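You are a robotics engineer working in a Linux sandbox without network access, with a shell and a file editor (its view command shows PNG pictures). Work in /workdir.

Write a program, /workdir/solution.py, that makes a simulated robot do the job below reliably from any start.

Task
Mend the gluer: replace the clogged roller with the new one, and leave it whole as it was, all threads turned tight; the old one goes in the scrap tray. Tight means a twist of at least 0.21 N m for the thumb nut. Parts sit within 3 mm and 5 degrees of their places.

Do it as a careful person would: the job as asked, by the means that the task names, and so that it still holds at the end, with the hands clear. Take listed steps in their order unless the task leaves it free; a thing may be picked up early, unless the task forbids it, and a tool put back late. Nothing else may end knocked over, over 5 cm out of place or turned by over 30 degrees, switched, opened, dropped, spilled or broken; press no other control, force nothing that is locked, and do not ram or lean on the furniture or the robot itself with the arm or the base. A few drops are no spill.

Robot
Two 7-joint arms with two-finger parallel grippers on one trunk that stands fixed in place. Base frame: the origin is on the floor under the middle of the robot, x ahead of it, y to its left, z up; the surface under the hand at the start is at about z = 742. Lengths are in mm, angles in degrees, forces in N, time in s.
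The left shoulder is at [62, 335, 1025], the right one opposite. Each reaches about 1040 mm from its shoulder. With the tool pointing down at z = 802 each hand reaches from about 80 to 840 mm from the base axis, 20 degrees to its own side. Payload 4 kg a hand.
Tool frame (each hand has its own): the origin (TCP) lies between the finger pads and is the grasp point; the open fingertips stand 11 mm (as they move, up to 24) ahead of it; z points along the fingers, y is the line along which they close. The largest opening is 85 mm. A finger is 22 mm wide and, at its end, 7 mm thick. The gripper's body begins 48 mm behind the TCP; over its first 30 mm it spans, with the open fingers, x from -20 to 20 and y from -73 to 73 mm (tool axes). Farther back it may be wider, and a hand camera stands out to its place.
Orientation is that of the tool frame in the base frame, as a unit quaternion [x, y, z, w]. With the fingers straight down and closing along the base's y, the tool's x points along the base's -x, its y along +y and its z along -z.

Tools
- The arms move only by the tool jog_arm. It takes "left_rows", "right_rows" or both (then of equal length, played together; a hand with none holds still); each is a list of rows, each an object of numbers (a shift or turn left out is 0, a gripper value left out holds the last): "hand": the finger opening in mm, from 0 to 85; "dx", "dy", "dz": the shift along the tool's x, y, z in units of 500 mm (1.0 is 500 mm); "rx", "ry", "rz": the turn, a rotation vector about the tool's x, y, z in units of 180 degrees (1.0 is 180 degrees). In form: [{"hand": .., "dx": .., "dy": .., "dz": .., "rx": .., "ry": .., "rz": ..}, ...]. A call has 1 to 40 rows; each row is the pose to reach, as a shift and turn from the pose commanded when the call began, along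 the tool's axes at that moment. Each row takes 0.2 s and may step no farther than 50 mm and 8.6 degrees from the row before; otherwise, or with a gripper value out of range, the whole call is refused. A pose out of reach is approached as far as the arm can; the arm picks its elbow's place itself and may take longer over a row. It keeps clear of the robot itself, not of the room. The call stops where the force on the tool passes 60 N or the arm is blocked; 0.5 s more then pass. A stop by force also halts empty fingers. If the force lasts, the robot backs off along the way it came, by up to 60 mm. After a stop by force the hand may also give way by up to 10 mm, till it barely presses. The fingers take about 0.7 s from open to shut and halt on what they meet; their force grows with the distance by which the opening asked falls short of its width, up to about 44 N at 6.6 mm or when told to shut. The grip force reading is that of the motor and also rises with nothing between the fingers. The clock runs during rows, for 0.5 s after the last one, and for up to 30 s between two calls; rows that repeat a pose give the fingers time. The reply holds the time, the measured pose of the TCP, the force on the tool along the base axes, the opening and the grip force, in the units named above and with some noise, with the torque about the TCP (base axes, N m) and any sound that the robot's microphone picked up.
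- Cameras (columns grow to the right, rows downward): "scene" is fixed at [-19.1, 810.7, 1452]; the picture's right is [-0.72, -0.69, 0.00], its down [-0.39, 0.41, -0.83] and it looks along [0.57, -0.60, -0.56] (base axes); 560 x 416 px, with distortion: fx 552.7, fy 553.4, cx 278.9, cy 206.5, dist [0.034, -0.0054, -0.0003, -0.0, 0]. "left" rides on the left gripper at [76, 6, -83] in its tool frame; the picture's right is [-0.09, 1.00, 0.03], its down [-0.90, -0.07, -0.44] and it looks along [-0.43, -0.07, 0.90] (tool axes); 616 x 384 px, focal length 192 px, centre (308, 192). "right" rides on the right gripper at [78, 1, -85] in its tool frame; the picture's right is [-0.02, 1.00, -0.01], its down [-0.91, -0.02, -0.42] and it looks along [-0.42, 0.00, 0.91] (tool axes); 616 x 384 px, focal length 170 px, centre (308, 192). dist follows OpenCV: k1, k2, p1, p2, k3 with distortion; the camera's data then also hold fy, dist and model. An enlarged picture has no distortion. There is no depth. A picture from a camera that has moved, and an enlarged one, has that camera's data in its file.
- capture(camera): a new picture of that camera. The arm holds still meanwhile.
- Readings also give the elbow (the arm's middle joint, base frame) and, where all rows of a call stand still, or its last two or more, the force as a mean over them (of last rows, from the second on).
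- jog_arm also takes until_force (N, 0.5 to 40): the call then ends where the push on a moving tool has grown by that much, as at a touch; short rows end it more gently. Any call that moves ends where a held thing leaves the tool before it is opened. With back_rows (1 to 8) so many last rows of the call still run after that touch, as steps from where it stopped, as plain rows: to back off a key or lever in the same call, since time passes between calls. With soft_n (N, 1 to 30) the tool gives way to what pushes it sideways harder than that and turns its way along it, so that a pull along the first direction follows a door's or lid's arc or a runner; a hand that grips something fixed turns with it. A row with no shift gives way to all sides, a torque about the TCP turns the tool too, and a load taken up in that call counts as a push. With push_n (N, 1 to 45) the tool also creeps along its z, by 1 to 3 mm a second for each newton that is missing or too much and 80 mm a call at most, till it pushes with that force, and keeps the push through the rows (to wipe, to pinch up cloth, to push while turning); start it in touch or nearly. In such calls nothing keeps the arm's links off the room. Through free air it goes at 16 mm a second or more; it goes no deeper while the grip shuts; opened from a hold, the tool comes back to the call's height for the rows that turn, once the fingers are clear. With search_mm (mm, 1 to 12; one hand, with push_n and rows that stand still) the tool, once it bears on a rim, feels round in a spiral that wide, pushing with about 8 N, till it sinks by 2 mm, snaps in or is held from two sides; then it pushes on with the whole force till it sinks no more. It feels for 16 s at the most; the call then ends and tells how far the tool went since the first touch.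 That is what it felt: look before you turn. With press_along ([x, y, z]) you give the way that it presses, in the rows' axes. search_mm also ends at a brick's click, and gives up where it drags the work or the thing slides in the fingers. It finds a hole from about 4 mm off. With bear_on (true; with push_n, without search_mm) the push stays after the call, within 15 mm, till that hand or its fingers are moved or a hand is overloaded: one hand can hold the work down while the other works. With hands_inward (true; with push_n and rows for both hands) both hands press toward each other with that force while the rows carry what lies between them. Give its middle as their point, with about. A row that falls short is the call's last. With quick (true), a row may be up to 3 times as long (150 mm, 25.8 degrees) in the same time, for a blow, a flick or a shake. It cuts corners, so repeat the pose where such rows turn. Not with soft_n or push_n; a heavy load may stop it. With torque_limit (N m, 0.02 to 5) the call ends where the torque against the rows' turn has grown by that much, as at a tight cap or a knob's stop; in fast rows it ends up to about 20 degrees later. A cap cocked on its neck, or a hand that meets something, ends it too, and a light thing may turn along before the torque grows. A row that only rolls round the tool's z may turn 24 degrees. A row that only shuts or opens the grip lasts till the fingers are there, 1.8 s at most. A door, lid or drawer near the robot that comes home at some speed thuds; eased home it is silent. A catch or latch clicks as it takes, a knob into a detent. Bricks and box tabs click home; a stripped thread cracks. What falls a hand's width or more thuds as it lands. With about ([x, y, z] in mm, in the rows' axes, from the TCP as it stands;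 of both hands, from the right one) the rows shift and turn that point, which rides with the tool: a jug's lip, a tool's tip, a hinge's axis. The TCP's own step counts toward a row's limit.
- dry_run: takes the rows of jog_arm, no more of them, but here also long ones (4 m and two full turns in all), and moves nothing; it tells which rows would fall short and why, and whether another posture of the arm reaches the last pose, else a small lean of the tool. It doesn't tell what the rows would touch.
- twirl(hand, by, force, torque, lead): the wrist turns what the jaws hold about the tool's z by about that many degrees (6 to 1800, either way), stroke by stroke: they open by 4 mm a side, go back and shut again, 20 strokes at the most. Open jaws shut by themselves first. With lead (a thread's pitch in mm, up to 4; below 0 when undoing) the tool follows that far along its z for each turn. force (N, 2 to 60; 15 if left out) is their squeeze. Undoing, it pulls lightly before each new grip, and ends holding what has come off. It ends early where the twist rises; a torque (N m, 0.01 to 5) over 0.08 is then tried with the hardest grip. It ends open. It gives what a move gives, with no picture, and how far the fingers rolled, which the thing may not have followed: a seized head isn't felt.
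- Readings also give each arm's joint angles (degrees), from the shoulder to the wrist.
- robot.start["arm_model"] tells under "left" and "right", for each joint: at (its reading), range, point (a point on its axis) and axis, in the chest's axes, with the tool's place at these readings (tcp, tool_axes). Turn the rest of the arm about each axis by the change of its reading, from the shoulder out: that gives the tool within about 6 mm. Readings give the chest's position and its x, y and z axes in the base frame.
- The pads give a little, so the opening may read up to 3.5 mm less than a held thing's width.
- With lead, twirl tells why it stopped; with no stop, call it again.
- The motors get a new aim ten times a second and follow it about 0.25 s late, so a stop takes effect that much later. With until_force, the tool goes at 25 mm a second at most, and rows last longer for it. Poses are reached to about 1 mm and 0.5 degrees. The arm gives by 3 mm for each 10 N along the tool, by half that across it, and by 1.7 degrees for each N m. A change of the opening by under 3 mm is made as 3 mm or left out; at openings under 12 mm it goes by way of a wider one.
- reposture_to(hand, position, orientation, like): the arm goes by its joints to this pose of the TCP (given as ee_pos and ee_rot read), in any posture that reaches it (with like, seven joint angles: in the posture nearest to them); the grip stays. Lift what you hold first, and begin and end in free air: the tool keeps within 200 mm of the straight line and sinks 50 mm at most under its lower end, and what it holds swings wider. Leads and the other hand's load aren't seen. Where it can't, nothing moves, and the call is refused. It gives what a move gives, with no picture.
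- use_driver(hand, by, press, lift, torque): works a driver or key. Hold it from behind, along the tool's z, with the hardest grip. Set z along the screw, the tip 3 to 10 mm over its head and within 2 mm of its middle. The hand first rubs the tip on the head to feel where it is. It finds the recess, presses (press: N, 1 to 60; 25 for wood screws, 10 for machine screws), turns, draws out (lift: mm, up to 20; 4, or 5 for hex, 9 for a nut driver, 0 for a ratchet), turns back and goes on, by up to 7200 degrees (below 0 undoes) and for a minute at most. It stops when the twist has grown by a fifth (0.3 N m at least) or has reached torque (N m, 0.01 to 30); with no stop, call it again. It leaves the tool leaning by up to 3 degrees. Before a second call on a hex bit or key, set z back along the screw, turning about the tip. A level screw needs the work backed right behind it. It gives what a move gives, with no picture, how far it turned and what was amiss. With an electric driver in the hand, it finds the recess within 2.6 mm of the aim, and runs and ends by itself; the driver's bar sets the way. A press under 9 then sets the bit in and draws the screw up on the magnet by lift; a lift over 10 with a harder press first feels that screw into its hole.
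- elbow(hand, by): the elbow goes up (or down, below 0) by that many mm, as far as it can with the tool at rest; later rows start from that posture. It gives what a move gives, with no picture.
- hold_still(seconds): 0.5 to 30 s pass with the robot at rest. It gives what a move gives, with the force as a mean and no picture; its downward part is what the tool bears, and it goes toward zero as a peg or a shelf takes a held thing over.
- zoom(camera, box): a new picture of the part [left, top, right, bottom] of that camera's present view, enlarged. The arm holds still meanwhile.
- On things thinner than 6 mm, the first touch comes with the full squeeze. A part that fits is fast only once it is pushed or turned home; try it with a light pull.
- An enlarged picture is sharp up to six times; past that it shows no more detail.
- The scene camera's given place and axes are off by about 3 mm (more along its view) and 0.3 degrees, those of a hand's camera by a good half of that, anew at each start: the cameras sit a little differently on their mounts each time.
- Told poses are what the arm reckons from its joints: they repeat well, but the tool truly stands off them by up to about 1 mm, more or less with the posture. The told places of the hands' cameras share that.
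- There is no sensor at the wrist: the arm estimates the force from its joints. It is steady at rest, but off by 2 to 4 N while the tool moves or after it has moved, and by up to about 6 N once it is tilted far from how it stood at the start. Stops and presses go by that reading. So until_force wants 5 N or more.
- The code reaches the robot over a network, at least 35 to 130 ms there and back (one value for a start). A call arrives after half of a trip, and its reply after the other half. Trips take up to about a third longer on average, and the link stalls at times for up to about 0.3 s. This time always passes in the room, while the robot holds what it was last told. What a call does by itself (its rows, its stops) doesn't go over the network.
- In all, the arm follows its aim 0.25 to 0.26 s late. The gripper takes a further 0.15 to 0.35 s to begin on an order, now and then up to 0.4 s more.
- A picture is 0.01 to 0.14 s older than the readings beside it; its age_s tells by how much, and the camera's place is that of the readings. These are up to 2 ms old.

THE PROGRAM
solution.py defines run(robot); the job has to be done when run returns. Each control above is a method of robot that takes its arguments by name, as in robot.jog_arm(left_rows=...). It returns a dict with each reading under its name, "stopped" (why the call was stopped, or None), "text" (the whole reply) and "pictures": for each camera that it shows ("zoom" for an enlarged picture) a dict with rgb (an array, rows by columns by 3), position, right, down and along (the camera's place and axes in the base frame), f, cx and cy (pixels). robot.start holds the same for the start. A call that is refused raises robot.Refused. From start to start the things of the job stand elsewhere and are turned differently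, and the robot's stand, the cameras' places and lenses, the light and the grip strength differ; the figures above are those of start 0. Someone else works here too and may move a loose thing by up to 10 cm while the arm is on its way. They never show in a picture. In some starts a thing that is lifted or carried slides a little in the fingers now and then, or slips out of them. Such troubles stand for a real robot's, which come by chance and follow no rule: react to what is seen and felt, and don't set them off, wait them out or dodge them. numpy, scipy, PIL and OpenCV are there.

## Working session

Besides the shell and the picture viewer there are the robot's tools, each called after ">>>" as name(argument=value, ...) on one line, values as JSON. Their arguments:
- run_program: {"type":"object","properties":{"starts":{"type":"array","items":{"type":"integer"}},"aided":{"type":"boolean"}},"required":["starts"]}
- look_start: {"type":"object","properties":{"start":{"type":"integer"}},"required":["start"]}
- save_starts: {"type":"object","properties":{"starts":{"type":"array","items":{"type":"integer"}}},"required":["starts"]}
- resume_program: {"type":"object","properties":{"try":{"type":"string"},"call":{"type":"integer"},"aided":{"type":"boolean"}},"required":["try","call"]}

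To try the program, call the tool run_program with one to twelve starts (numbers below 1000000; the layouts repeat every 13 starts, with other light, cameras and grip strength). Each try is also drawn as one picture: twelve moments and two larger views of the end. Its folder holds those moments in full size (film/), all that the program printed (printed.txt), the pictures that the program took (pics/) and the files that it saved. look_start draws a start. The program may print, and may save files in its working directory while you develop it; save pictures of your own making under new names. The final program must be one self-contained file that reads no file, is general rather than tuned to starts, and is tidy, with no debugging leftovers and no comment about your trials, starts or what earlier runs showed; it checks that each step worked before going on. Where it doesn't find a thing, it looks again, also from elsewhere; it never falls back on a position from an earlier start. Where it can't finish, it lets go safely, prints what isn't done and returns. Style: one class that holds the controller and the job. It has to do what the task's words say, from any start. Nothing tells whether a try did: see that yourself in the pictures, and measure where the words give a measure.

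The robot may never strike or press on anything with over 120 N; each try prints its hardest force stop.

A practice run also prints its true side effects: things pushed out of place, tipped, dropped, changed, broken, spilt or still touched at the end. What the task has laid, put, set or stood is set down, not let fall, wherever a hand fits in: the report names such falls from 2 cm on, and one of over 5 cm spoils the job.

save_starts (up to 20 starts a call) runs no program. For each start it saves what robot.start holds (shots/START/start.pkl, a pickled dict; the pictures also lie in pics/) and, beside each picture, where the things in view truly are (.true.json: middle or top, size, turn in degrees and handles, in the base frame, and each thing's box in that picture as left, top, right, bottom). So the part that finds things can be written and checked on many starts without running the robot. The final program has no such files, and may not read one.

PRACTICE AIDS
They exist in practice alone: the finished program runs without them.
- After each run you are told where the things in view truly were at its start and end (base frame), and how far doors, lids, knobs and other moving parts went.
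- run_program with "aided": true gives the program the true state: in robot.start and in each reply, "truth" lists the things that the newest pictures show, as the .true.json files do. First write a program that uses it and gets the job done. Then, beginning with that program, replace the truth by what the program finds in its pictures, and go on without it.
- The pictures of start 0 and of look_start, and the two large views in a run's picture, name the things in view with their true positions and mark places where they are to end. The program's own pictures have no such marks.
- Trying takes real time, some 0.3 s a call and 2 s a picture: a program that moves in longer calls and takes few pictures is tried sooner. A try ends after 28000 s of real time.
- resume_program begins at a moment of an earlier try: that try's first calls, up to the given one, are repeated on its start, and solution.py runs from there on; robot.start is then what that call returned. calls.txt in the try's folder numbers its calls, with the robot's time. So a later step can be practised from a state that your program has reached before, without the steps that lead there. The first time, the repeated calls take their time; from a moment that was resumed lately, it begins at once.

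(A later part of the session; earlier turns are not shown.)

```bash
cd /workdir && ls && cat mk.sh && wc -l src/*.py solution.py && cmp solution.py good_029.py && grep -n "twin\|end for end\|end-for-end" src/*.py | head -40
```

```text
dev
good_023.py
good_029.py
mk.sh
pics
runs
shots
solution.py
src
src_bak_1505
start0
v
#!/bin/sh
# mk.sh [final]: builds solution.py
cd /workdir
if [ "$1" = final ]; then cat src/*.py > solution.py; else cat src/*.py dev/debug.py $1 > solution.py; fi
python -c "import ast;ast.parse(open('solution.py').read())" && wc -l solution.py
   104 src/10_geometry.py
   118 src/20_solids.py
   190 src/30_parts.py
   191 src/40_vision.py
   178 src/50_search.py
   213 src/60_arm.py
   254 src/70_look.py
   138 src/80_plan.py
   317 src/90_job.py
  1703 solution.py
  3406 total
src/30_parts.py:146:    it the same (twins), its axis if it is round, the ways to lie on the bench, the right one first (rests), further
src/30_parts.py:150:        twins = [flip @ turn(*np.multiply(axis, spin)) for flip in flips for spin in range(0, 360, 15)
src/30_parts.py:158:        return dict(shape=shape, large=shape.corners.max() > 50, twins=twins, axis=axis, rests=rests, tilts=tilts,
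src/80_plan.py:51:        poses = [min((rest @ twin for twin in part.twins), key=lambda pose: pose[2] @ grip.pose[:, 2])
src/80_plan.py:76:        grips = [make_grip(twin @ grip.pose, grip.width, grip.price) for grip, twin in product(part.grips, part.twins)]
src/80_plan.py:86:        """The poses that are as good as the goal; turning a part end for end has a small price."""
src/80_plan.py:87:        return [] if goal is None else [(goal @ twin, 5 * (twin[0, 0] < 0)) for twin in part.twins]
```

```bash
cd /workdir && cat src/70_look.py
```

```text
    # -------------------------------------------------------------------------------------------------- seeing

    def bodies(self, without=None):
        """Shape and pose of everything whose place is known."""
        return [(thing.shape, thing.pose) for thing in (self.gluer, self.tray, *self.parts.values())
                if thing is not without and not thing.lost]

    def look(self, points=None, margin=0.0):
        """A view from the working hand: all it sees, or these points and a margin round them, enlarged."""
        side, lens = self.arm.side, self.arm.lens
        self.pause()
        if points is None:
            self.call("capture", camera=side)
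        else:
            pixels, depth = project(lens, apply(inverse(self.tool()), points))
            border = (margin * lens.f / depth)[:, None]
            low, high = np.clip([(pixels - border).min(0), (pixels + border).max(0)], 0, lens.size)
            half = lens.size * max(1 / 6, ((high - low) / lens.size).max()) / 2
            middle = np.clip((low + high) / 2, half, lens.size - half)
            self.call("zoom", camera=side, box=np.r_[middle - half, middle + half].round().astype(int).tolist())
        picture = self.state["pictures"][side if points is None else "zoom"]
        self.arm.tool = camera_of(picture) @ inverse(self.arm.camera)
        if self.held:
            self.held.pose = self.tool() @ self.held.in_hand
        return remounted(make_view(picture, self.tool(), self.reading("grip_width")), self.arm.mount)

    def chart(self, view):
        """Reads a wide view's colours; the map of bare bench takes over what lies under its camera."""
        grid = self.map.grid
        read_colours(view, grid, self.bodies())
        pixels, _ = project(view, grid)
        steep = np.linalg.norm(grid[..., :2] - view.eye[:2], axis=2) < view.eye[2] - grid[..., 2]
        seen, wood = sample(view.unknown, pixels) == 1, sample(view.wood, pixels) > 0.5
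        self.map.bare = (self.map.bare | wood) & ~ndimage.binary_opening(seen & steep & ~wood, np.ones((3, 3)))

    def paint(self, layer, points, value):
        """Fills a layer of the map under the hull of these points."""
        fill_hull(layer, apply(inverse(self.map.frame), points)[:, 1::-1], value)

    def circle_gluer(self):
        """Takes the working hand round the gluer and yields an enlarged view of it from each side."""
        pose, scale = self.gluer.pose, self.gluer.scale
        corners = apply(pose, scale * np.vstack([solid.corners for solid in frame_solids()]))
        middle = apply(pose, (0, 25, 0))
        first = 1 if self.roll(self.arm, self.tool()) > 0 else -1
        for roll, aside, height in ((100, 90, 250), (100, -90, 205), (-80, 90, 250), (-80, -90, 205)):
            yaw = heading(middle - self.arm.shoulder) + first * roll
            station = tool_pose(middle + (0, 0, height), yaw) @ shift(30, aside)
            self.travel(self.within_reach(station), opening=85)
            yield self.look(corners, 12)

    def find_gluer(self):
        """Finds the gluer's pose and size, and with them its parts."""
        fitted = [(part.shape, part.seat) for name, part in make_parts(1.0).items() if name != "new roller"]
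        solids = frame_solids() + [solid for shape, seat in fitted for solid in placed(shape.solids, seat)]
        whole, usual, middle = make_shape(solids, 4.0), make_shape(solids, 4.0, 1.05), self.gluer.pose[:3, 3]
        pictures, bench = self.robot.start["pictures"], grid_around(middle, 260, 6.0)
        self.overviews = [make_view(pictures[arm.side], arm.tool, 85) for arm in self.arms]
        for sideways in (0, 300, -300, 0):
            views = [read_colours(view, bench) for view in (make_view(pictures["scene"]), *self.overviews)]
            guess = search(usual, [turn()], views, middle, 600, 8.0, 1)[0]
            self.gluer.pose, close_ups = guess, []
            self.use_nearest(apply(guess, (-120, 0, 0)))
            for view in self.circle_gluer():
                close_ups.append(view)
                self.overviews.append(self.look())
            pose, scale, _, _ = best_supported(calibrate(whole, [], guess, size, self.overviews[-4:], 16)
                                               for size in (0.96, 1.05, 1.14))
            pose, scale, mount, support = calibrate(make_shape(frame_solids(), 2.5), fitted, pose, scale, close_ups, 5,
                                                    self.arm.mount)
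            if support > SURE:
                break
            self.overviews += [self.look() for _ in self.fly_over(middle + (0, sideways, 0))]
        else:
            raise LookupError("the gluer is not to be seen")
        error = self.feel_height(apply(pose, (0, 0, BRIDGE_TOP * scale)), heading(pose[:3, 0]))
        pose, self.arm.mount, self.arm.calibrated = raised(pose, error), raised(mount, -error), True
        self.gluer = Record(shape=make_shape(frame_solids(), 2.0, scale), pose=pose, scale=scale, lost=False)
        self.parts = make_parts(scale)
        for name in ["clogged roller", *STACK]:
            part = self.parts[name]
            part.pose, part.lost, part.seated, part.done = pose @ part.seat, False, True, name in STACK

    def survey(self):
        """Maps the bare bench round the gluer, and finds the scrap tray, the new roller and its wooden cradle."""
        pose, roller = self.gluer.pose, self.parts["new roller"]
        edge = bench_edge(self.overviews, pose, self.bodies())
        frame = pose @ shift(-560, edge) @ stretch(MAP_PITCH, MAP_PITCH, 1)
        size = int(1120 / MAP_PITCH), int((WORK_DEPTH - edge) / MAP_PITCH)
        grid = apply(frame, np.dstack([*np.indices(size), np.zeros(size)]))
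        self.map = Record(frame=frame, grid=grid, bare=np.zeros(size, bool), allowed=np.ones(size, np.uint8))
        for view in self.overviews:
            self.chart(view)
        self.tray.pose, _ = red_oblong(self.overviews, pose[:3, 3], 600)
        self.find_tray()
        beside, cradle = pose @ shift(-300), cradle_shape(self.gluer.scale)
        guesses = search(roller.shape, [turn()], self.overviews, apply(pose, (0, -200, 0)), 500, 6.0, 30, self.bodies())
        near = (guess for guess in guesses if self.on_bench(guess) and not self.at_back(guess))
        roller.pose = next(near, beside)
        self.find(roller)
        board = search(cradle, [turn()], self.overviews, beside[:3, 3], 150, 5.0, 1, self.bodies())[0]
        self.paint(self.map.allowed, apply(board, cradle.corners), 0)
        self.surveyed = True

    def feel_height(self, point, yaw):
        """Touches a flat top with the shut fingers. Returns how much higher it is than the camera made it."""
        touch = min((tool_pose(point + (0, 0, fingertip(0)), yaw + flip) for flip in (0, 180)),
                    key=lambda tool: abs(self.roll(self.arm, tool)))
        self.travel(raised(touch, 25), opening=0)
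        error = self.touch_down(touch, 12)
        self.move(raised(touch, 25))
        if abs(error) > 12:
            raise RuntimeError("the gluer is not to be felt where it was seen")
        return error

    def calibrate_camera(self):
        """Finds how the working hand's camera sits, by the gluer."""
        back = inverse(self.gluer.pose)
        others = [(shape, back @ pose) for shape, pose in self.bodies(self.gluer)]
        _, _, mount, support = calibrate(self.gluer.shape, others, self.gluer.pose, 1.0, list(self.circle_gluer()), 6,
                                         self.arm.mount, known=True)
        if support < SEEN:
            raise RuntimeError(f"the {self.arm.side} camera does not make out the gluer")
        self.arm.mount, self.arm.calibrated = mount, True

    def fit_part(self, part, guess, views, reach, flat):
        """Refines a part's pose; a flat one keeps its height and tilt, and a round one its spin."""
        turning = np.degrees(reach / np.abs(part.shape.corners).max()) / 2
        spread = [reach / 2, reach / 2, *((0.5, 0.3, 0.5) if flat else (reach / 2, turning, turning)), turning]
        pose, support = fit(part.shape, guess, views, spread, reach, self.bodies(part))
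        return pose @ turn(*rotation_of(inverse(pose) @ guess) * part.axis), support

    def sight(self, part, reach=4.0):
        """Takes a close look where a part should be. Notes its pose and returns True if it is there."""
        view = self.look(apply(part.pose, part.shape.corners), reach + 5)
        pose, support = best_supported(self.fit_part(part, part.pose, [view], span, part.flat) for span in (1.5, reach))
        if support > SEEN:
            part.pose = pose
        return support > SEEN

    def fly_over(self, point, roll=0.0):
        """Takes a hand's camera to two stations high over a point, and yields at each."""
        nearest = min(length(point[:2] - arm.shoulder[:2]) for arm in self.arms)
        if length(point[:2] - self.arm.shoulder[:2]) > min(740, nearest + 300):
            self.use_nearest(point)
        above = tool_pose((*point[:2], self.gluer.pose[2, 3] + 325), heading(point - self.arm.shoulder) + roll)
        stations = [self.within_reach(above @ shift(-30, aside)) for aside in (80, -80)]
        for station in sorted(stations, key=lambda pose: length((pose - self.tool())[:3, 3])):
            self.travel(station, opening=85)
            yield

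    def look_down_on(self, point, radius, roll):
        return [read_colours(self.look([point], radius), self.map.grid, self.bodies())
                for _ in self.fly_over(point, roll)]

    def foot(self, pose):
        return np.r_[pose[:2, 3], self.gluer.pose[2, 3]]

    def places_to_look(self, thing):
        """Yields points and rolls of the hand: a lost thing's last place from several sides, then the whole bench."""
        thing.lost = True
        for roll in (0, 70, -70):
            yield self.foot(thing.pose), roll
        around = apply(self.gluer.pose, list(product((-440, -150, 150, 440), (-70, 190, 400), [0])))
        for point in sorted(around, key=lambda point: length(point - thing.pose[:3, 3])):
            yield point, 0

    def find_tray(self):
        for centre, roll in self.places_to_look(self.tray):
            self.tray.pose, size = red_oblong(self.look_down_on(centre, 260, roll), centre, 260)
            if 205 < size[0] < 275 and 100 < size[1] < 155 and length(self.tray.pose[:3, 3] - centre) < 60:
                self.tray.shape, self.tray.lost = tray_shape(size), False
                return
        raise LookupError("the scrap tray is not to be seen")

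    def on_bench(self, pose):
        cell = apply(inverse(self.map.frame), pose[:3, 3])
        return -30 < cell[0] < len(self.map.grid) + 30 and cell[1] > -2

    def at_back(self, pose):
        return (inverse(self.gluer.pose) @ pose)[1, 3] > WORK_DEPTH

    def likeness(self, part, pose, views):
        """What speaks for or against a part's having a pose, beside its outline.

        Rollers are told apart by colour. A small part where there was no bench may be a drawing on the leaflet.
        """
        known = self.bodies()
        rivals = [other for other in map(self.parts.get, ("new roller", "pressure roller"))
                  if other is not part and other.axis == part.axis]
        own, *others = (np.mean([colour_match(one.shape, pose, view, known) for view in views])
                        for one in (part, *rivals))
        another = max(others, default=0) > 0.4 or any(length((pose - place)[:3, 3]) < 6 for _, place in known)
        if another or not self.on_bench(pose) or not all(in_sight(view, pose[None, :3, 3]) for view in views):
            return -np.inf
        if part.large or not self.at_back(pose):
            return 0.2 * own
        ground = [np.maximum(view.wood, 1 - view.unknown) for view in self.overviews]
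        footing = mean_at(self.overviews, ground, grid_around(self.foot(pose), 40, 4.0)).mean()
        return 0.2 * own - 0.3 * max(0, 0.8 - footing)

    def sightings(self, part, point, radius, roll):
        """Looks for a part round a point. Returns the poses that it may have there, the likeliest first."""
        extent, seat = np.abs(part.shape.corners).max(), self.seat_of(part)
        views = self.look_down_on(point, radius + extent, roll)
        pitch, centre = max(extent / 18, radius / 80), self.foot(shift(*point))
        guesses = search(part.shape, part.tilts, views, centre, radius, pitch, 10, self.bodies())
        found = []
        for guess, flat in product([seat, raised(seat, part.thread), *guesses], (True, False)):
            pose, support = self.fit_part(part, guess, views, 2 + 2 * pitch, flat)
            merit = support + 0.05 * flat + self.likeness(part, pose, views)
            if min(support, merit) > 0.35 and not (flat and abs(pose[2, 3] - guess[2, 3]) > 1.5):
                found.append(Record(pose=pose, support=support, flat=flat, merit=merit))
        return sorted(found, key=lambda sighting: -sighting.merit)

    def find(self, part):
        """Searches for a part from above, and makes sure of the likeliest places by a closer look."""
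        seat = self.seat_of(part)
        for centre, roll in self.places_to_look(part):
            points = [rough.pose[:3, 3] for rough in self.sightings(part, centre, 180, roll)]
            for point in points[:1] + [other for other in points if length(other - points[0]) > 25][:1]:
                close = self.sightings(part, point, 25, roll)
                if close and min(close[0].support, close[0].merit - 0.11) > SURE:
                    part.pose, part.flat, part.lost = close[0].pose, close[0].flat, False
                    height = np.clip((part.pose - seat)[2, 3], 0, part.entry - 5)
                    part.seated = apart(part.shape, part.pose, raised(seat, height)) < 4
                    return
        raise LookupError(f"the {part.name} is not to be seen")

    def check_hold(self):
        """Measures how the held part lies in the fingers and how far it has slid; infinite if it can't be made out.

        Returns the view, which also shows what is below the part.
        """
        part, lens = self.held, moved(self.arm.lens, self.tool())
        lens.screens = [(Record(solids=hand_solids(part.grip.width)), self.tool())]
        view = self.look(np.vstack([outline(part.shape, part.pose, lens)[0], part.pose[:3, 3]]), 22)
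        tool = self.tool()
        pose, support = fit(part.shape, part.pose, [view], [0.6, 0.4, 0.3, 0.3, 0.4, 0.5], 2, frame=tool)
        slides = [shift(x, 0, z) for x, z in product((0, -5, 5), (0, 5, 10, 15))]
        swings = [turn_about((0, 0, 15), (0, angle, 0)) @ slide for angle, slide in product((-24, -12, 12, 24), slides)]
        for moves in (slides, swings):
            slid, better = best_supported(fit(part.shape, tool @ move @ part.in_hand, [view], [2, 0.4, 2, 0.3, 3, 0.5],
                                              4, frame=tool @ move) for move in moves)
            if better > support + 0.04:
                pose, support = slid, better
            if support > SURE:
                break
        part.slide = np.inf
        if support > SEEN:
            part.pose, part.in_hand = pose, inverse(tool) @ pose
            part.slide = length((part.in_hand - inverse(part.grip.pose))[:3, 3])
        return view
```

```bash
cd /workdir && cat src/80_plan.py
```

```text
    # ------------------------------------------------------------------------------------------------ planning

    def clash(self, arm, tool, part, opening):
        """The price of the open hand's coming down near known things, or into room that no view has shown empty."""
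        hand = hand_points(opening, tuple(arm.lens.eye))
        points = np.vstack([apply(backed(tool, distance), hand) for distance in (0, 20, 40)])
        price = 100 * max(0, self.gluer.pose[2, 3] - points[:, 2].min())
        for shape, pose in self.bodies(part):
            local = apply(inverse(pose), points)
            local = local[((local > shape.corners.min(0) - 4) & (local < shape.corners.max(0) + 4)).all(1)]
            local = local[inside(shape.solids, local, 4)] if len(local) else local
            if len(local):
                hits = inside(shape.solids, local).sum()
                price += 250 + 60 * np.sqrt(hits) if hits else 10
            if price > 550:
                return np.inf
        low = apply(inverse(self.map.frame), points[points[:, 2] < self.gluer.pose[2, 3] + 13])
        uneven = ndimage.gaussian_filter(1.0 - self.map.allowed, 1.2)
        price += 3 * ndimage.map_coordinates(uneven, low.T[:2], order=1).sum()
        points = points[:len(hand):3]
        local = apply(inverse(self.gluer.pose), points)
        unknown = (local[:, 2] > 60) & (np.abs(local[:, :2]).max(1) > 160)
        for view in self.overviews:
            unknown &= sample(view.wood, project(view, points[None])[0])[0] < 0.5
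        return price + 40 * unknown.mean()

    def cheapest(self, part, options):
        """Of rows of price, arm, grip and poses of the part: the one that costs least with strain and clashes.

        As tries fail the prices are blurred, so that other ways get their turn.
        """
        priced = []
        for price, arm, grip, poses in options:
            price += 25 * self.retries * self.random.random()
            for tool in (pose @ grip.pose for pose in reversed(poses) if price < np.inf):
                price += max(self.strain(arm, tool), self.strain(arm, raised(tool, HOVER)))
            priced.append(Record(price=price, arm=arm, grip=grip, poses=poses))
        best = Record(price=np.inf, grip=None, poses=[None])
        for option in sorted(priced, key=lambda option: option.price):
            if option.price >= best.price:
                break
            option.price += sum(self.clash(option.arm, pose @ option.grip.pose, part, option.grip.opening)
                                for pose in option.poses)
            best = option if option.price < best.price else best
        return best

    @staticmethod
    def best_rest(arm, part, grip):
        """The rank and pose of the best way to lie in which a part that is held so can be set down."""
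        points = apply(grip.pose, hand_points(grip.opening, tuple(arm.lens.eye)))
        poses = [min((rest @ twin for twin in part.twins), key=lambda pose: pose[2] @ grip.pose[:, 2])
                 for rest in part.rests]
        fitting = ((rank, pose) for rank, pose in enumerate(poses)
                   if pose[2] @ grip.pose[:, 2] < -0.5 and apply(pose, points)[:, 2].min() > -1)
        return next(fitting, (9, min(poses, key=lambda pose: pose[2] @ grip.pose[:, 2])))

    def ways_to_take(self, part, grips, goal):
        """Options for these grips: straight to the goal, or by way of the bench, the nearer to upright the better.

        A grip costs more for each time that one like it has failed.
        """
        ends = self.variants(part, goal)
        for grip, arm in product(grips, self.arms):
            tool = part.pose @ grip.pose
            if self.strain(arm, tool) < np.inf:
                failed = sum(np.exp(-length((tool - earlier) @ (0, 0, 20, 1)) / 12) for earlier in part.tries
                             if abs(tool[:, 1] @ earlier[:, 1]) > 0.8)
                price = grip.price + 15 * (arm is not self.arm) + 25 * (not arm.calibrated) + 200 * failed
                yield price + DETOUR + 120 * min(2, self.best_rest(arm, part, grip)[0]), arm, grip, [part.pose]
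                for end, extra in ends:
                    if not grip.makeshift and end[2] @ grip.pose[:, 2] < -0.8:
                        yield price + extra, arm, grip, [part.pose, end]

    def choose_grip(self, part, goal):
        """The arm and grip to take a part by."""
        grips = [make_grip(twin @ grip.pose, grip.width, grip.price) for grip, twin in product(part.grips, part.twins)]
        choice = self.cheapest(part, self.ways_to_take(part, grips, goal))
        if choice.price > DETOUR and not part.seated:
            choice = self.cheapest(part, self.ways_to_take(part, [*grips, *makeshift_grips(part)], goal))
        if choice.grip is None:
            raise LookupError(f"the hands can't get at the {part.name}")
        return choice.arm, choice.grip

    @staticmethod
    def variants(part, goal):
        """The poses that are as good as the goal; turning a part end for end has a small price."""
        return [] if goal is None else [(goal @ twin, 5 * (twin[0, 0] < 0)) for twin in part.twins]

    def present_grip(self):
        return make_grip(inverse(self.held.in_hand), self.held.grip.width, makeshift=self.held.grip.makeshift)

    def reachable(self, goals):
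        """Of pairs of pose and price for the held part, the best that its arm can bring it to; or None."""
        grip = self.present_grip()
        return self.cheapest(self.held, [(price, self.arm, grip, [pose]) for pose, price in goals]).poses[0]

    def clearance(self, lying):
        """Over the map: how far the held part, lying so, and the fingers would be from all that isn't bare bench."""
        free, to_cells = self.map.bare * self.map.allowed, inverse(self.map.frame)
        for shape, pose in self.bodies(self.held):
            self.paint(free, apply(pose, shape.corners), 0)
        for part in self.parts.values():
            if part is not self.held and not part.lost:
                self.paint(free, apply(part.pose, footprint(part, part.grips[0])), 0)
        room = ndimage.distance_transform_edt(np.pad(free, 1))[1:-1, 1:-1] * MAP_PITCH
        stencil = np.zeros((61, 61), np.uint8)
        fill_hull(stencil, footprint(self.held, self.present_grip()) @ (to_cells @ lying)[1::-1, :3].T + 30, 1)
        return cv2.erode(room, stencil)

    def free_spots(self, near):
        """Poses on the near side of the bench for the held part, priced by want of room and distance from a point.

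        Large parts go in front, small ones well back from the bench's edge. A nut on its side has its top to the front:
        so it can't roll to that edge, and the hand has room to stand it up.
        """
        grid, grip = self.map.grid, self.present_grip()
        _, lying = self.best_rest(self.arm, self.held, grip)
        reach = np.linalg.norm(grid[..., :2] - self.arm.shoulder[:2], axis=2)
        behind = apply(inverse(self.gluer.pose), grid)[..., 1]
        remoteness = 0.12 * np.linalg.norm(grid[..., :2] - near[:2], axis=2) + np.maximum(0, abs(reach - 480) - 190)
        row = -125 if self.held.large else 0
        remoteness += np.where(behind > 30, np.inf, 0.16 * np.abs(behind - row))
        spots = []
        for yaw in heading(self.gluer.pose[:3, 0]) - heading((lying @ grip.pose)[:3, 0]) + np.arange(0, 360, 45):
            pose = turn(z=yaw) @ lying
            clearance, turning = self.clearance(pose), length(rotation_of(pose @ inverse(self.held.pose)))
            price = np.where(clearance > 12, remoteness + np.maximum(0, 36 - clearance) + 0.04 * turning, np.inf)
            if self.held.thread:
                price += 60 * pose[:, 2] @ self.gluer.pose[:, 1]
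            best = np.argwhere((price == ndimage.minimum_filter(price, 5)) & (price < np.inf))
            best = np.vstack([best, 8 * np.argwhere(price[::8, ::8] < np.inf)])
            spots += [(shift(*grid[i, j]) @ pose, price[i, j]) for i, j in best]
        return spots

    def is_free(self, spot):
        cell = apply(inverse(self.map.frame), spot[:3, 3])[:2].round().astype(int)
        return self.clearance(spot)[tuple(cell)] > 0
```

```bash
cd /workdir && cat src/90_job.py
```

```text
    # ------------------------------------------------------------------------------------------------ handling

    def take(self, part, goal):
        """Picks a part up, out of its seat or off the bench, in a way that suits its goal."""
        for _ in range(3):
            if part.lost or (self.retries % 3 == 2 and not part.seated):
                self.find(part)
            arm, part.grip = self.choose_grip(part, goal)
            self.use(arm)
            self.travel(backed(part.pose @ part.grip.pose, HOVER), opening=min(85, part.grip.width + 30))
            if self.sight(part) or part.seated:
                break
            part.lost = True
        else:
            raise RuntimeError(f"the {part.name} is not where it was seen")
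        grasp = part.pose @ part.grip.pose
        self.move(backed(grasp, HOVER))
        self.set_opening(part.grip.opening)
        self.settle(backed(grasp, HOVER - 10), 0.5)
        part.done = False
        part.tries.append(grasp)
        self.move(grasp, stride=5, until_force=9)
        self.clamp(part)
        if part.thread and part.seated:
            self.unscrew(part)
        start = self.tool()
        if self.glide(raised(start, part.entry + 6 if part.seated else 20), stride=5, until_force=30):
            self.glide(start, stride=5, until_force=9)
            self.release(HOVER)
            raise RuntimeError(f"the {part.name} is caught")
        part.seated = False

    def clamp(self, part):
        self.set_opening(0)
        width, grip = float(self.reading("grip_width")), part.grip
        part.lost = width < 4 or abs(width - grip.width) > (20 if grip.makeshift else 4)
        if part.lost:
            self.set_opening(grip.opening)
            raise RuntimeError(f"the fingers did not close on the {part.name}")
        self.held, part.in_hand, part.thickness = part, inverse(grip.pose), width

    def release(self, rise=0.0):
        part, self.held = self.held, None
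        self.set_opening(max(part.grip.opening, part.thickness + 8))
        if rise:
            self.move(backed(self.tool(), rise))

    def carrying(self, pose, height=0.0):
        """The tool pose that has the held part so high over a pose."""
        return raised(pose @ inverse(self.held.in_hand), height)

    def touch_down(self, end, doubt=3.0):
        """Lowers the tool toward a pose till it is borne twice at one height. Returns how far above the pose."""
        if self.tool()[2, 3] > end[2, 3] + doubt + 3:
            self.glide(raised(end, doubt), stride=4, until_force=7)
        for _ in range(4):
            before = self.tool()[2, 3]
            stopped = self.glide(raised(end, -doubt - 6), stride=1.2, until_force=6)
            if not stopped or "blocked" in stopped:
                return -np.inf
            if before - self.tool()[2, 3] < 0.6:
                break
        return self.tool()[2, 3] - end[2, 3]

    def lower(self, goal):
        return self.touch_down(self.carrying(goal))

    def set_down(self, spot):
        """Lowers the held part onto a level place and lets go, unless it isn't borne at the right height."""
        part = self.held
        above = self.lower(spot)
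        if 4 < abs(above) < 25:
            self.check_hold()
            above = (part.pose - spot)[2, 3] if part.slide < np.inf and not part.grip.makeshift else 0
        if abs(above) > 4:
            return False
        part.pose, part.flat = raised(part.pose, (spot - part.pose)[2, 3]), True
        self.release(HOVER)
        return True

    def park(self, near):
        """Sets the held part down on bare bench, not far from a point."""
        part = self.held
        for _ in range(6):
            spot = self.reachable(self.free_spots(near))
            if spot is None:
                break
            self.travel(self.carrying(spot, HOVER + 15))
            self.check_hold()
            self.chart(self.look())
            if self.is_free(spot):
                self.move(self.carrying(spot, 25))
                if self.set_down(spot):
                    if part.grip.makeshift or part.slide == np.inf:
                        self.find(part)
                    return
                self.paint(self.map.allowed, spot[:3, 3] + ring(2, 0, circle(60, 12)), 0)
        self.put_back()
        raise RuntimeError(f"there is no room for the {part.name}")

    def put_back(self):
        """Lowers the held part where it was picked up, till it is borne, and lets go."""
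        part = self.held
        self.travel(raised(part.tries[-1], part.entry + 22))
        self.glide(part.tries[-1], stride=4, until_force=7)
        part.lost = True
        self.release(HOVER)

    def seat_of(self, part):
        return self.gluer.pose @ part.seat

    def scrap_place(self, part):
        return raised(self.tray.pose @ part.rests[0], TRAY_FLOOR)

    def scrap(self, goal):
        """Lays the held roller in the scrap tray."""
        part = self.held
        self.travel(self.carrying(goal, HOVER + 10))
        self.check_hold()
        self.move(self.carrying(goal, HOVER))
        if not self.set_down(goal):
            self.tray.lost = True
            raise RuntimeError(f"the {part.name} does not reach the tray's floor")
        part.lost = not self.sight(part, 10)
        self.find_tray()
        if part.lost:
            self.find(part)
        if not self.in_tray(part):
            raise RuntimeError(f"the {part.name} does not lie in the tray")

    def in_tray(self, part):
        corners = np.abs(apply(inverse(self.tray.pose) @ part.pose, part.shape.corners))
        return (corners < [*self.tray.shape.corners.max(0)[:2], 2 * ROLLER_RADIUS * self.gluer.scale + 10]).all()

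    def insert(self, goal):
        """Lowers the held part into its seat, lined up by sight and, where it catches, by feel."""
        part = self.held
        seat = inverse(self.gluer.pose) @ goal
        self.travel(self.carrying(goal, part.entry + 22))
        for offset in [(0, 0), (0, 0), *0.9 * circle(1, 2), *1.8 * circle(1, 2), *1.2 * circle(1, 6)[[1, 2, 4, 5]]]:
            view = self.check_hold()
            if part.slide > 7:
                raise RuntimeError(f"the {part.name} has slid in the fingers")
            goal = self.gluer_in(view, goal) @ seat
            aim = shift(*self.tool()[:2, :2] @ offset) @ goal
            self.move(self.carrying(aim, part.entry + 10), until_force=15)
            self.settle(self.carrying(aim, part.entry + 2))
            if abs(self.lower(raised(aim, part.thread))) < 2.5:
                break
            self.move(self.carrying(goal, part.entry + 12), stride=5, until_force=30)
        else:
            raise RuntimeError(f"the {part.name} does not go into its seat")
        part.seated = part.flat = True
        if part.thread:
            self.screw_down(part, goal)
        self.release(HOVER)
        part.pose = goal
        self.confirm_seat(part, seat)

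    def gluer_in(self, view, place):
        """The gluer's pose as this view has it near a place, which cancels what the arm and camera are off by."""
        pose, support = fit(self.gluer.shape, self.gluer.pose, [view], [1, 1, 0.5, 0.1, 0.1, 0.2], 3,
                            self.bodies(self.gluer), level_frame(place))
        return pose if support > SEEN else self.gluer.pose

    def confirm_seat(self, part, seat):
        if not self.sight(part):
            raise RuntimeError(f"the {part.name} is not to be seen in its seat")
        miss = inverse(self.gluer.pose @ seat) @ part.pose
        if length(miss[:3, 3]) > 2.5:
            raise RuntimeError(f"the {part.name} sits {length(miss[:3, 3]):.1f} mm off its place")

    # ------------------------------------------------------------------------------------------------- threads

    def twist(self, angle, lead=0.0, stride=23.9, **options):
        """Rolls the tool clockwise, as seen from above, and advances it by the lead for each turn."""
        shares = np.linspace(0, angle, 2 + int(abs(angle) / stride))[1:]
        return self.jog([np.array([0, 0, lead * share / 360, 0, 0, share]) for share in shares], **options)

    def regrip(self, nut, place, roll):
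        """Lets go of a nut that sits on its stud, and grips it anew with the wrist at that roll."""
        self.release()
        self.twist(self.roll(self.arm, self.tool()) - roll)
        nut.grip = nut.grips[0]
        centred = shift(*place[:3, 3]) @ turn(z=heading(self.tool()[:3, 0])) @ nut.grip.pose
        if not self.is_at(centred, 1.3):
            self.settle(centred, 0.8)
        self.clamp(nut)

    def comes_off(self):
        """Pulls lightly at the held nut; one that is on its thread does not give at all."""
        before = self.tool()[2, 3]
        self.jog([np.array([0, 0, -4, 0, 0, 0])] * 2)
        if self.tool()[2, 3] - before > 0.7:
            return True
        self.jog([np.array([0, 0, 4, 0, 0, 0])])
        return False

    def unscrew(self, nut):
        scale, place = self.gluer.scale, nut.pose
        end = self.seat_of(nut)[2, 3] + nut.thread
        for _ in range(16):
            angle = SWEEP - self.roll(self.arm, self.tool())
            self.twist(-angle, PITCH * scale)
            place = raised(place, min(PITCH * scale * angle / 360, end - place[2, 3]))
            if place[2, 3] > end - 3 and self.comes_off():
                return
            self.regrip(nut, place, -SWEEP)
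        raise RuntimeError(f"the {nut.name} does not come off")

    def screw_down(self, nut, seat):
        """Starts the held nut on its thread, runs it down and tightens it."""
        pitch, start = PITCH * self.gluer.scale, self.tool()
        angles = np.arange(0, self.roll(self.arm, start) + SWEEP, 8.0)
        self.follow([start] + [raised(turn_about(seat[:3, 3], (0, 0, -angle)) @ start, -1.5 - pitch * angle / 360)
                               for angle in angles])
        height = nut.thread - pitch * angles.max(initial=0) / 360
        for stroke in range(20):
            self.regrip(nut, raised(seat, max(height, 0)), SWEEP)
            if stroke == 1 and self.comes_off():
                nut.seated = False
                raise RuntimeError(f"the {nut.name} has not caught its thread")
            stopped = self.twist(2 * SWEEP, pitch, torque_limit=TWIST_LIMIT)
            height -= pitch * (SWEEP - self.roll(self.arm, self.tool())) / 360
            if stopped or height < 0:
                self.regrip(nut, raised(seat, max(height, 0)), 60)
                if self.tighten():
                    return
        raise RuntimeError(f"the {nut.name} does not get tight")

    def tighten(self):
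        """Turns the held nut on in short goes. It is tight once three more of them end on the twist than run out."""
        count = 0
        while 0 <= count < 3 and self.roll(self.arm, self.tool()) > -SWEEP:
            count += 1 if self.twist(24, stride=4, torque_limit=TWIST_LIMIT) else -1
        return count == 3

    # ------------------------------------------------------------------------------------------------- the job

    def bring(self, part, place=None, put=None):
        """Takes a part and puts it at the pose that place gives for it, or else aside. Starts over after a mishap."""
        for attempt in range(14):
            self.retries = max(0, attempt - 1)
            try:
                self.free_hand()
                if self.tray.lost:
                    self.find_tray()
                goal = place(part) if place else None
                self.take(part, goal)
                end = None if part.grip.makeshift else self.reachable(self.variants(part, goal))
                if end is None:
                    self.park((part.pose if goal is None else goal)[:3, 3])
                else:
                    put(end)
                part.tries, part.done = [], end is not None
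                may_roll = part.thread and abs(part.pose[2, 2]) < 0.5
                if part.done or (goal is None and not may_roll):
                    return
            except RuntimeError as mishap:
                print(f"Once more: {mishap}.")
        raise RuntimeError(f"the {part.name} could not be brought to its place")

    def free_hand(self):
        """After a mishap: sets down what the hand still holds."""
        if self.held and self.held.seated:
            self.release(HOVER)
        elif self.held:
            self.park(self.held.pose[:3, 3])

    def strip(self):
        """Takes the gluer apart, scraps the clogged roller and fetches what has fallen on the way."""
        for name in reversed(["new roller", *STACK]):
            if self.parts[name].seated:
                self.bring(self.parts[name])
        if not self.parts["clogged roller"].done:
            self.bring(self.parts["clogged roller"], self.scrap_place, self.scrap)
        for part in (self.parts[name] for name in STACK):
            if part.lost or np.abs((inverse(self.gluer.pose) @ part.pose)[:2, 3]).max() < 80 * self.gluer.scale:
                self.bring(part)

    def rebuild(self):
        for name in ["new roller", *STACK]:
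            self.bring(self.parts[name], self.seat_of, self.insert)

    def withdraw(self):
        """Sets down what is still held and takes both hands clear."""
        with suppress(RuntimeError):
            self.free_hand()
        with suppress(RuntimeError):
            if self.held:
                self.put_back()
        for arm in sorted(self.arms, key=lambda arm: arm is not self.arm):
            with suppress(RuntimeError):
                self.rest(arm)

    def mend(self):
        """Does the job. If a part can't be found or fitted, the gluer is opened again, as it may have fallen in."""
        for _ in range(4):
            try:
                if self.gluer.lost:
                    self.find_gluer()
                if not self.surveyed:
                    self.survey()
                self.strip()
                self.rebuild()
                print("The gluer is mended.")
                break
            except (RuntimeError, LookupError) as failure:
                print(f"Set back: {failure}.")
        else:
            undone = [name for name, part in self.parts.items() if not part.done] or ["clogged roller", "new roller"]
            print(f"Not finished. Still to be put in place: the {', the '.join(undone)}.")
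        self.withdraw()


def run(robot):
    GluerMender(robot).mend()
```

```bash
cd /workdir && cat src/30_parts.py && cat dev/ed.py && grep -n "def apart" -A8 src/*.py && grep -n "def rotation_of" -A4 src/*.py
```

```text
# ------------------------------------------------------------------------------------- the gluer, at nominal size
# Its frame: x along the rollers, y toward the motor, z up from the bench under the middle of the rollers.

WALL_X, WALL_TOP, STRAP_TOP, BRIDGE_TOP = 76.5, 100.5, 108.2, 131.6
STUD_Y, STUD_TOP, PITCH, THREAD = 45.3, 121.3, 1.25, 8.0
ROLLER_RADIUS, NUT_HEIGHT = 20.7, 19.0
TRAY_FLOOR, TRAY_RIM = 4.0, 35.0


def frame_solids():
    solids = [box((-113.2, 113.2), (-80.2, 141.7), (0, 10.9), GREEN, 1.5),
              box((-70.9, 70.9), (-54.2, 54.2), (10.9, 15), PLAIN),
              turned(0, (-64, 40.6), 30, BLUE, (103.9, 43.8)),
              turned(0, (40.6, 47.3), (30, 23.4), BLUE, (103.9, 43.8)),
              box((-96.2, -66.2), (80.7, 129.3), (10.9, 63.3), ORANGE, 3),
              box((-96.6, -82.8), (-18.8, 80.7), (10.9, 34.1), ORANGE, 3)]
    cheek = np.array([(9.9, 37.9), (58.5, 37.9), (58.5, WALL_TOP), (12.85, WALL_TOP), (9.9, 97.55)])
    for side in (1, -1):
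        wall, stud = (side * 70.9, side * 82.15), (side * WALL_X, side * STUD_Y)
        solids += [box(wall, (-58.5, 58.5), (10.9, 37.9), GREEN, 0.7),
                   prism(0, wall, cheek, GREEN, 0.7),
                   prism(0, wall, cheek * [-1, 1], GREEN, 0.7),
                   turned(2, (WALL_TOP, STUD_TOP - 0.9), 3.72, PLAIN, stud, 16),
                   turned(2, (STUD_TOP - 0.9, STUD_TOP), (3.72, 2.82), PLAIN, stud, 16),
                   box((-70.9, 70.9), (side * 54.2, side * 57.1), (10.9, 43.6), PLAIN)]
    return solids


def roller_solids(colour):
    solids = [turned(0, (-50.2, 50.2), ROLLER_RADIUS, colour, sides=40)]
    for side in (1, -1):
        solids += [turned(0, (side * 50.2, side * 52.05), (ROLLER_RADIUS, 18.85), colour, sides=40),
                   turned(0, (side * 52.05, side * 65.2), 5.66, PLAIN, sides=16),
                   turned(0, (side * 65.2, side * 68.0), 12.6, PLAIN, sides=28),
                   turned(0, (side * 68.0, side * 82.3), 9.4, GREY, sides=24)]
    return solids


def spacer_solids():
    """The block that slides in a wall's slot, its two flanges, and the tab that points outward along x."""
    return [box((-6.35, 6.35), (-9.35, 9.35), (-12.35, 12.35), GREY, 0.5),
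            box((-10.2, -6.35), (-14.1, 14.1), (-6.7, 6.7), GREY, 0.3),
            box((6.35, 10.2), (-14.1, 14.1), (-6.7, 6.7), GREY, 0.3),
            box((6.35, 30.9), (-6.55, 6.55), (-12.35, 12.35), GREY, 1.2)]


def bridge_solids():
    solids = [box((-84.3, 84.3), (-7.45, 7.45), (14.1, 31.1), GREY, 1.5)]
    strap = np.array([(66.2, 16.1), (86.9, 16.1), (86.9, 55.9), (84.4, 58.4), (68.7, 58.4), (66.2, 55.9)])
    for side in (1, -1):
        solids += [box((side * 71.1, side * 84.3), (-7.45, 7.45), (7.7, 14.1), GREY, 0.7),
                   box((side * 70.9, side * 86.9), (-16.1, 16.1), (0, 7.7), GREY),
                   prism(2, (0, 7.7), strap * [side, 1], GREY),
                   prism(2, (0, 7.7), strap * [side, -1], GREY),
                   turned(2, (-0.05, 7.75), 4.7, PLAIN, (side * WALL_X, side * STUD_Y), 24)]
    return solids


def nut_solids():
    top = NUT_HEIGHT / 2
    return [turned(2, (-top, -3.4), 10.1, BLACK, sides=24),
            turned(2, (-3.4, top), 13.2, BLACK, sides=50),
            turned(2, (-top - 0.05, top + 0.05), 4.05, PLAIN)]


def tray_shape(size=(230, 125)):
    """The scrap tray, about the middle of its foot."""
    x, y = np.divide(size, 2)
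    solids = [box((-x, x), (-y, y), (0, TRAY_FLOOR), RED)]
    for side in (1, -1):
        solids += [box((side * (x - 6), side * x), (-y, y), (0, TRAY_RIM), RED),
                   box((-x, x), (side * (y - 6), side * y), (0, TRAY_RIM), RED)]
    return make_shape(solids, 4.0)


def cradle_shape(scale):
    """The board that spare rollers are kept on."""
    return make_shape([box((-53.5, 53.5), (-96, 96), (0, 10.5), PLAIN)], 4.0, scale)


def fingertip(opening):
    """How far the fingertips stand ahead of the TCP."""
    return np.sqrt(57.15 ** 2 - (opening / 2 - 5.3) ** 2) - 33.0


def hand_solids(opening):
    """The gripper in its tool frame, a little oversize; the two fingers come first."""
    tip, inner = fingertip(opening), opening / 2 - 0.7
    finger = np.array([(inner, tip + 1), (inner + 9.5, tip + 1), (inner + 17, tip - 10), (inner + 17, tip - 40),
                       (inner, tip - 40)])
    links = np.array([(inner, tip - 37), (inner + 23, tip - 33), (inner + 43, -55), (2, -62), (2, -52)])
    jaws = [prism(0, (-half, half), polygon * [side, 1], PLAIN)
            for half, polygon in ((12.5, finger), (20, links)) for side in (1, -1)]
    return [*jaws, box((-38, 38), (-50, 50), (-150, -72), PLAIN), box((-21, 21), (-30, 30), (-80, -50), PLAIN)]


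@lru_cache(maxsize=None)
def hand_points(opening, eye):
    """Points on the gripper, its camera and the wrist, in the tool frame."""
    hand, camera = hand_solids(opening), placed([box((-26, 26), (-26, 26), (-45, 10), PLAIN)], shift(*eye))
    wrist = [box((-50, 90), (-50, 50), (-260, -150), PLAIN)]
    return np.vstack([edge_samples(hand[:2], 2.5), edge_samples(hand[2:] + camera, 6), edge_samples(wrist, 20)])[:, :3]


def make_grip(pose, width, price=0.0, makeshift=False):
    """A way to hold a part: the tool's pose in the part's frame, and the opening to come and go with."""
    return Record(pose=pose, width=width, opening=round(width) + (9 if makeshift else 14), price=price,
                  makeshift=makeshift)


def footprint(part, grip):
    """Points round a part and the open fingers that come for it, in its own frame."""
    fingers = product((-12, 12), (-grip.width / 2 - 18, grip.width / 2 + 18), (0, 20))
    return np.vstack([part.shape.corners, apply(grip.pose, list(fingers))])


def makeshift_grips(part):
    """Grips that only serve to move a part or turn it over: the fingers close across it, just as it lies.

    They are priced by how much the part would turn as they close, how little of it they hold, and how far off centre.
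    """
    points, askew = apply(part.pose, part.shape.edges[:, :3]), unit(ring(1, 1, circle(0.2, 8)))
    first = heading(part.pose[:3, np.abs(part.pose[2, :3]).argmin() if abs(part.pose[2, 2]) > 0.5 else 2])
    for yaw, lean, cant in product(range(0, 360, 15), range(-54, 55, 18), (0, -15, 15)):
        frame = shift(*points.mean(0)) @ turn(z=first + yaw) @ turn(y=lean) @ turn(x=cant) @ DOWN
        local = apply(inverse(frame), points)
        for x in np.linspace(-1, 1, 5) * min(0.25 * np.ptp(local[:, 0]), 35):
            strip = local[np.abs(local[:, 0] - x) < 11]
            for depth in {7.0, 2.0, min(2.0, strip[:, 2].min(initial=0) + 10)}:
                caught = strip[strip[:, 2] < depth]
                if len(caught) and 6 < np.ptp(caught[:, 1]) < 66:
                    low, high = caught[:, 1].min(), caught[:, 1].max()
                    slack = max(0, high - low - np.ptp(caught @ askew.T, axis=0).min())
                    inset = np.minimum(depth - caught[:, 2], 11 - np.abs(caught[:, 0] - x))
                    bite = min(9, *(inset[np.abs(caught[:, 1] - side) < 0.3 + slack].max() for side in (low, high)))
                    tool = frame @ shift(x, (low + high) / 2, depth - fingertip(high - low))
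                    if bite > 3.5:
                        price = 40 + 80 * np.sqrt(slack) + 15 * (9 - bite) + abs(x) + abs(cant) - depth
                        yield make_grip(inverse(part.pose) @ tool, high - low, price, makeshift=True)


def make_parts(scale):
    """The gluer's parts by name, at this size.

    Each has its seat in the gluer's frame, how far above that it first meets its guides (entry), the turns that leave
    it the same (twins), its axis if it is round, the ways to lie on the bench, the right one first (rests), further
    ways to lie propped on something (tilts), and the grips to fit it by.
    """
    def kind(solids, spacing, flips, axis, rests, tips, holds):
        twins = [flip @ turn(*np.multiply(axis, spin)) for flip in flips for spin in range(0, 360, 15)
                 if any(axis) or not spin]
        grips = [make_grip(shift(x * scale, 0, z * scale) @ turn(z=yaw) @ turn(y=lean) @ DOWN
                           @ shift(z=depth * scale - fingertip(width * scale)), width * scale, price)
                 for width, (x, z), depth, yaw, leans, price in holds for lean in leans]
        rests = [shift(z=height * scale) @ pose for height, pose in rests]
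        tilts = rests + [turn(y=angle) @ turn(z=side) for side, angle in tips]
        shape = make_shape(solids, spacing, scale)
        return dict(shape=shape, large=shape.corners.max() > 50, twins=twins, axis=axis, rests=rests, tilts=tilts,
                    grips=grips)

    def roller(colour):
        return kind(roller_solids(colour), 2.0, [turn(), turn(z=180)], (1, 0, 0), [(ROLLER_RADIUS, turn())],
                    product([0], (*propped, 62, 84)),
                    [(2 * ROLLER_RADIUS, (0, 0), depth, 0, slight, price) for depth, price in ((12, 0), (7, 8))])

    slight, propped = (0, 12, -12, 24, -24), (18, 40)
    nut = kind(nut_solids(), 1.0, [turn()], (0, 0, 1),
               [(NUT_HEIGHT / 2, turn()), (13.2, turn(y=90)), (NUT_HEIGHT / 2, turn(y=180))], product([0], propped),
               [(26.3, (0, 3), 7, 0, [0], 0)])
    spacer = kind(spacer_solids(), 1.0, [turn(), turn(x=180)], (0, 0, 0),
                  [(12.35, turn()), (10.2, turn(y=-90)), (15.1, turn(x=45)), (14.1, turn(x=90)),
                   (16.7, turn(y=20) @ turn(x=90)), (30.9, turn(y=90))], product((0, 90, 180), propped),
                  [(13.1, (26, 0), 6.5, 180, slight, 0), (13.1, (26, 0), 6.5, 0, slight, 40)])
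    bridge = kind(bridge_solids(), 2.0, [turn(), turn(z=180)], (0, 0, 0), [(0, turn())],
                  product((0, 55, 90, 125), propped), [(14.9, (0, 22.6), 8.5, 0, slight, 0)])
    nut_level = STRAP_TOP + NUT_HEIGHT / 2
    table = [("clogged roller", roller(PLAIN), (0, 0, 47.3), 0, WALL_TOP + 12.6),
             ("new roller", roller(GREY), (0, 0, 47.3), 0, WALL_TOP + 12.6),
             ("left spacer", spacer, (WALL_X, 0, 69.1), 180, WALL_TOP + 12.35),
             ("right spacer", spacer, (WALL_X, 0, 69.1), 0, WALL_TOP + 12.35),
             ("pressure roller", roller(RED), (0, 0, 90.6), 0, WALL_TOP + 12.6),
             ("bridge", bridge, (0, 0, WALL_TOP), 0, STUD_TOP),
             ("left nut", nut, (WALL_X, STUD_Y, nut_level), 180, STUD_TOP + NUT_HEIGHT / 2),
             ("right nut", nut, (WALL_X, STUD_Y, nut_level), 0, STUD_TOP + NUT_HEIGHT / 2)]
    return {name: Record(name=name, seat=turn(z=yaw) @ shift(*np.multiply(place, scale)),
                         entry=(gate - place[2]) * scale, thread=THREAD * scale * (fields is nut),
                         pose=None, lost=True, flat=True, seated=False, done=False, tries=[], **fields)
            for name, fields, place, yaw, gate in table}


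def sub(name, *pairs):
    import glob
    f, = glob.glob(f'/workdir/src/{name}*.py') if name[0].isdigit() else [name]
    s = open(f).read()
    for a, b in zip(pairs[::2], pairs[1::2]):
        if isinstance(a, tuple):
            i = s.index(a[0]); j = s.index(a[1], i + 1) if a[1] else len(s)
            s = s[:i] + b + s[j:]
        else:
            assert s.count(a) == 1, (f, s.count(a), a)
            s = s.replace(a, b)
    open(f, 'w').write(s)
src/20_solids.py:97:def apart(shape, first, second):
src/20_solids.py-98-    """How far two poses of a shape differ, be it turned in a way that leaves it the same."""
src/20_solids.py-99-    return KDTree(apply(first, shape.corners)).query(apply(second, shape.corners))[0].max()
src/20_solids.py-100-
src/20_solids.py-101-
src/20_solids.py-102-def first_hit(bodies, eye, points):
src/20_solids.py-103-    """The share of the way from the eye to each point that is clear of the bodies, each a pair of shape and pose."""
src/20_solids.py-104-    clear = np.ones(len(points), np.float32)
src/20_solids.py-105-    for shape, pose in bodies:
src/10_geometry.py:44:def rotation_of(pose):
src/10_geometry.py-45-    return Rotation.from_matrix(pose[:3, :3]).as_rotvec(degrees=True)
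src/10_geometry.py-46-
src/10_geometry.py-47-
src/10_geometry.py-48-def inverse(pose):
```

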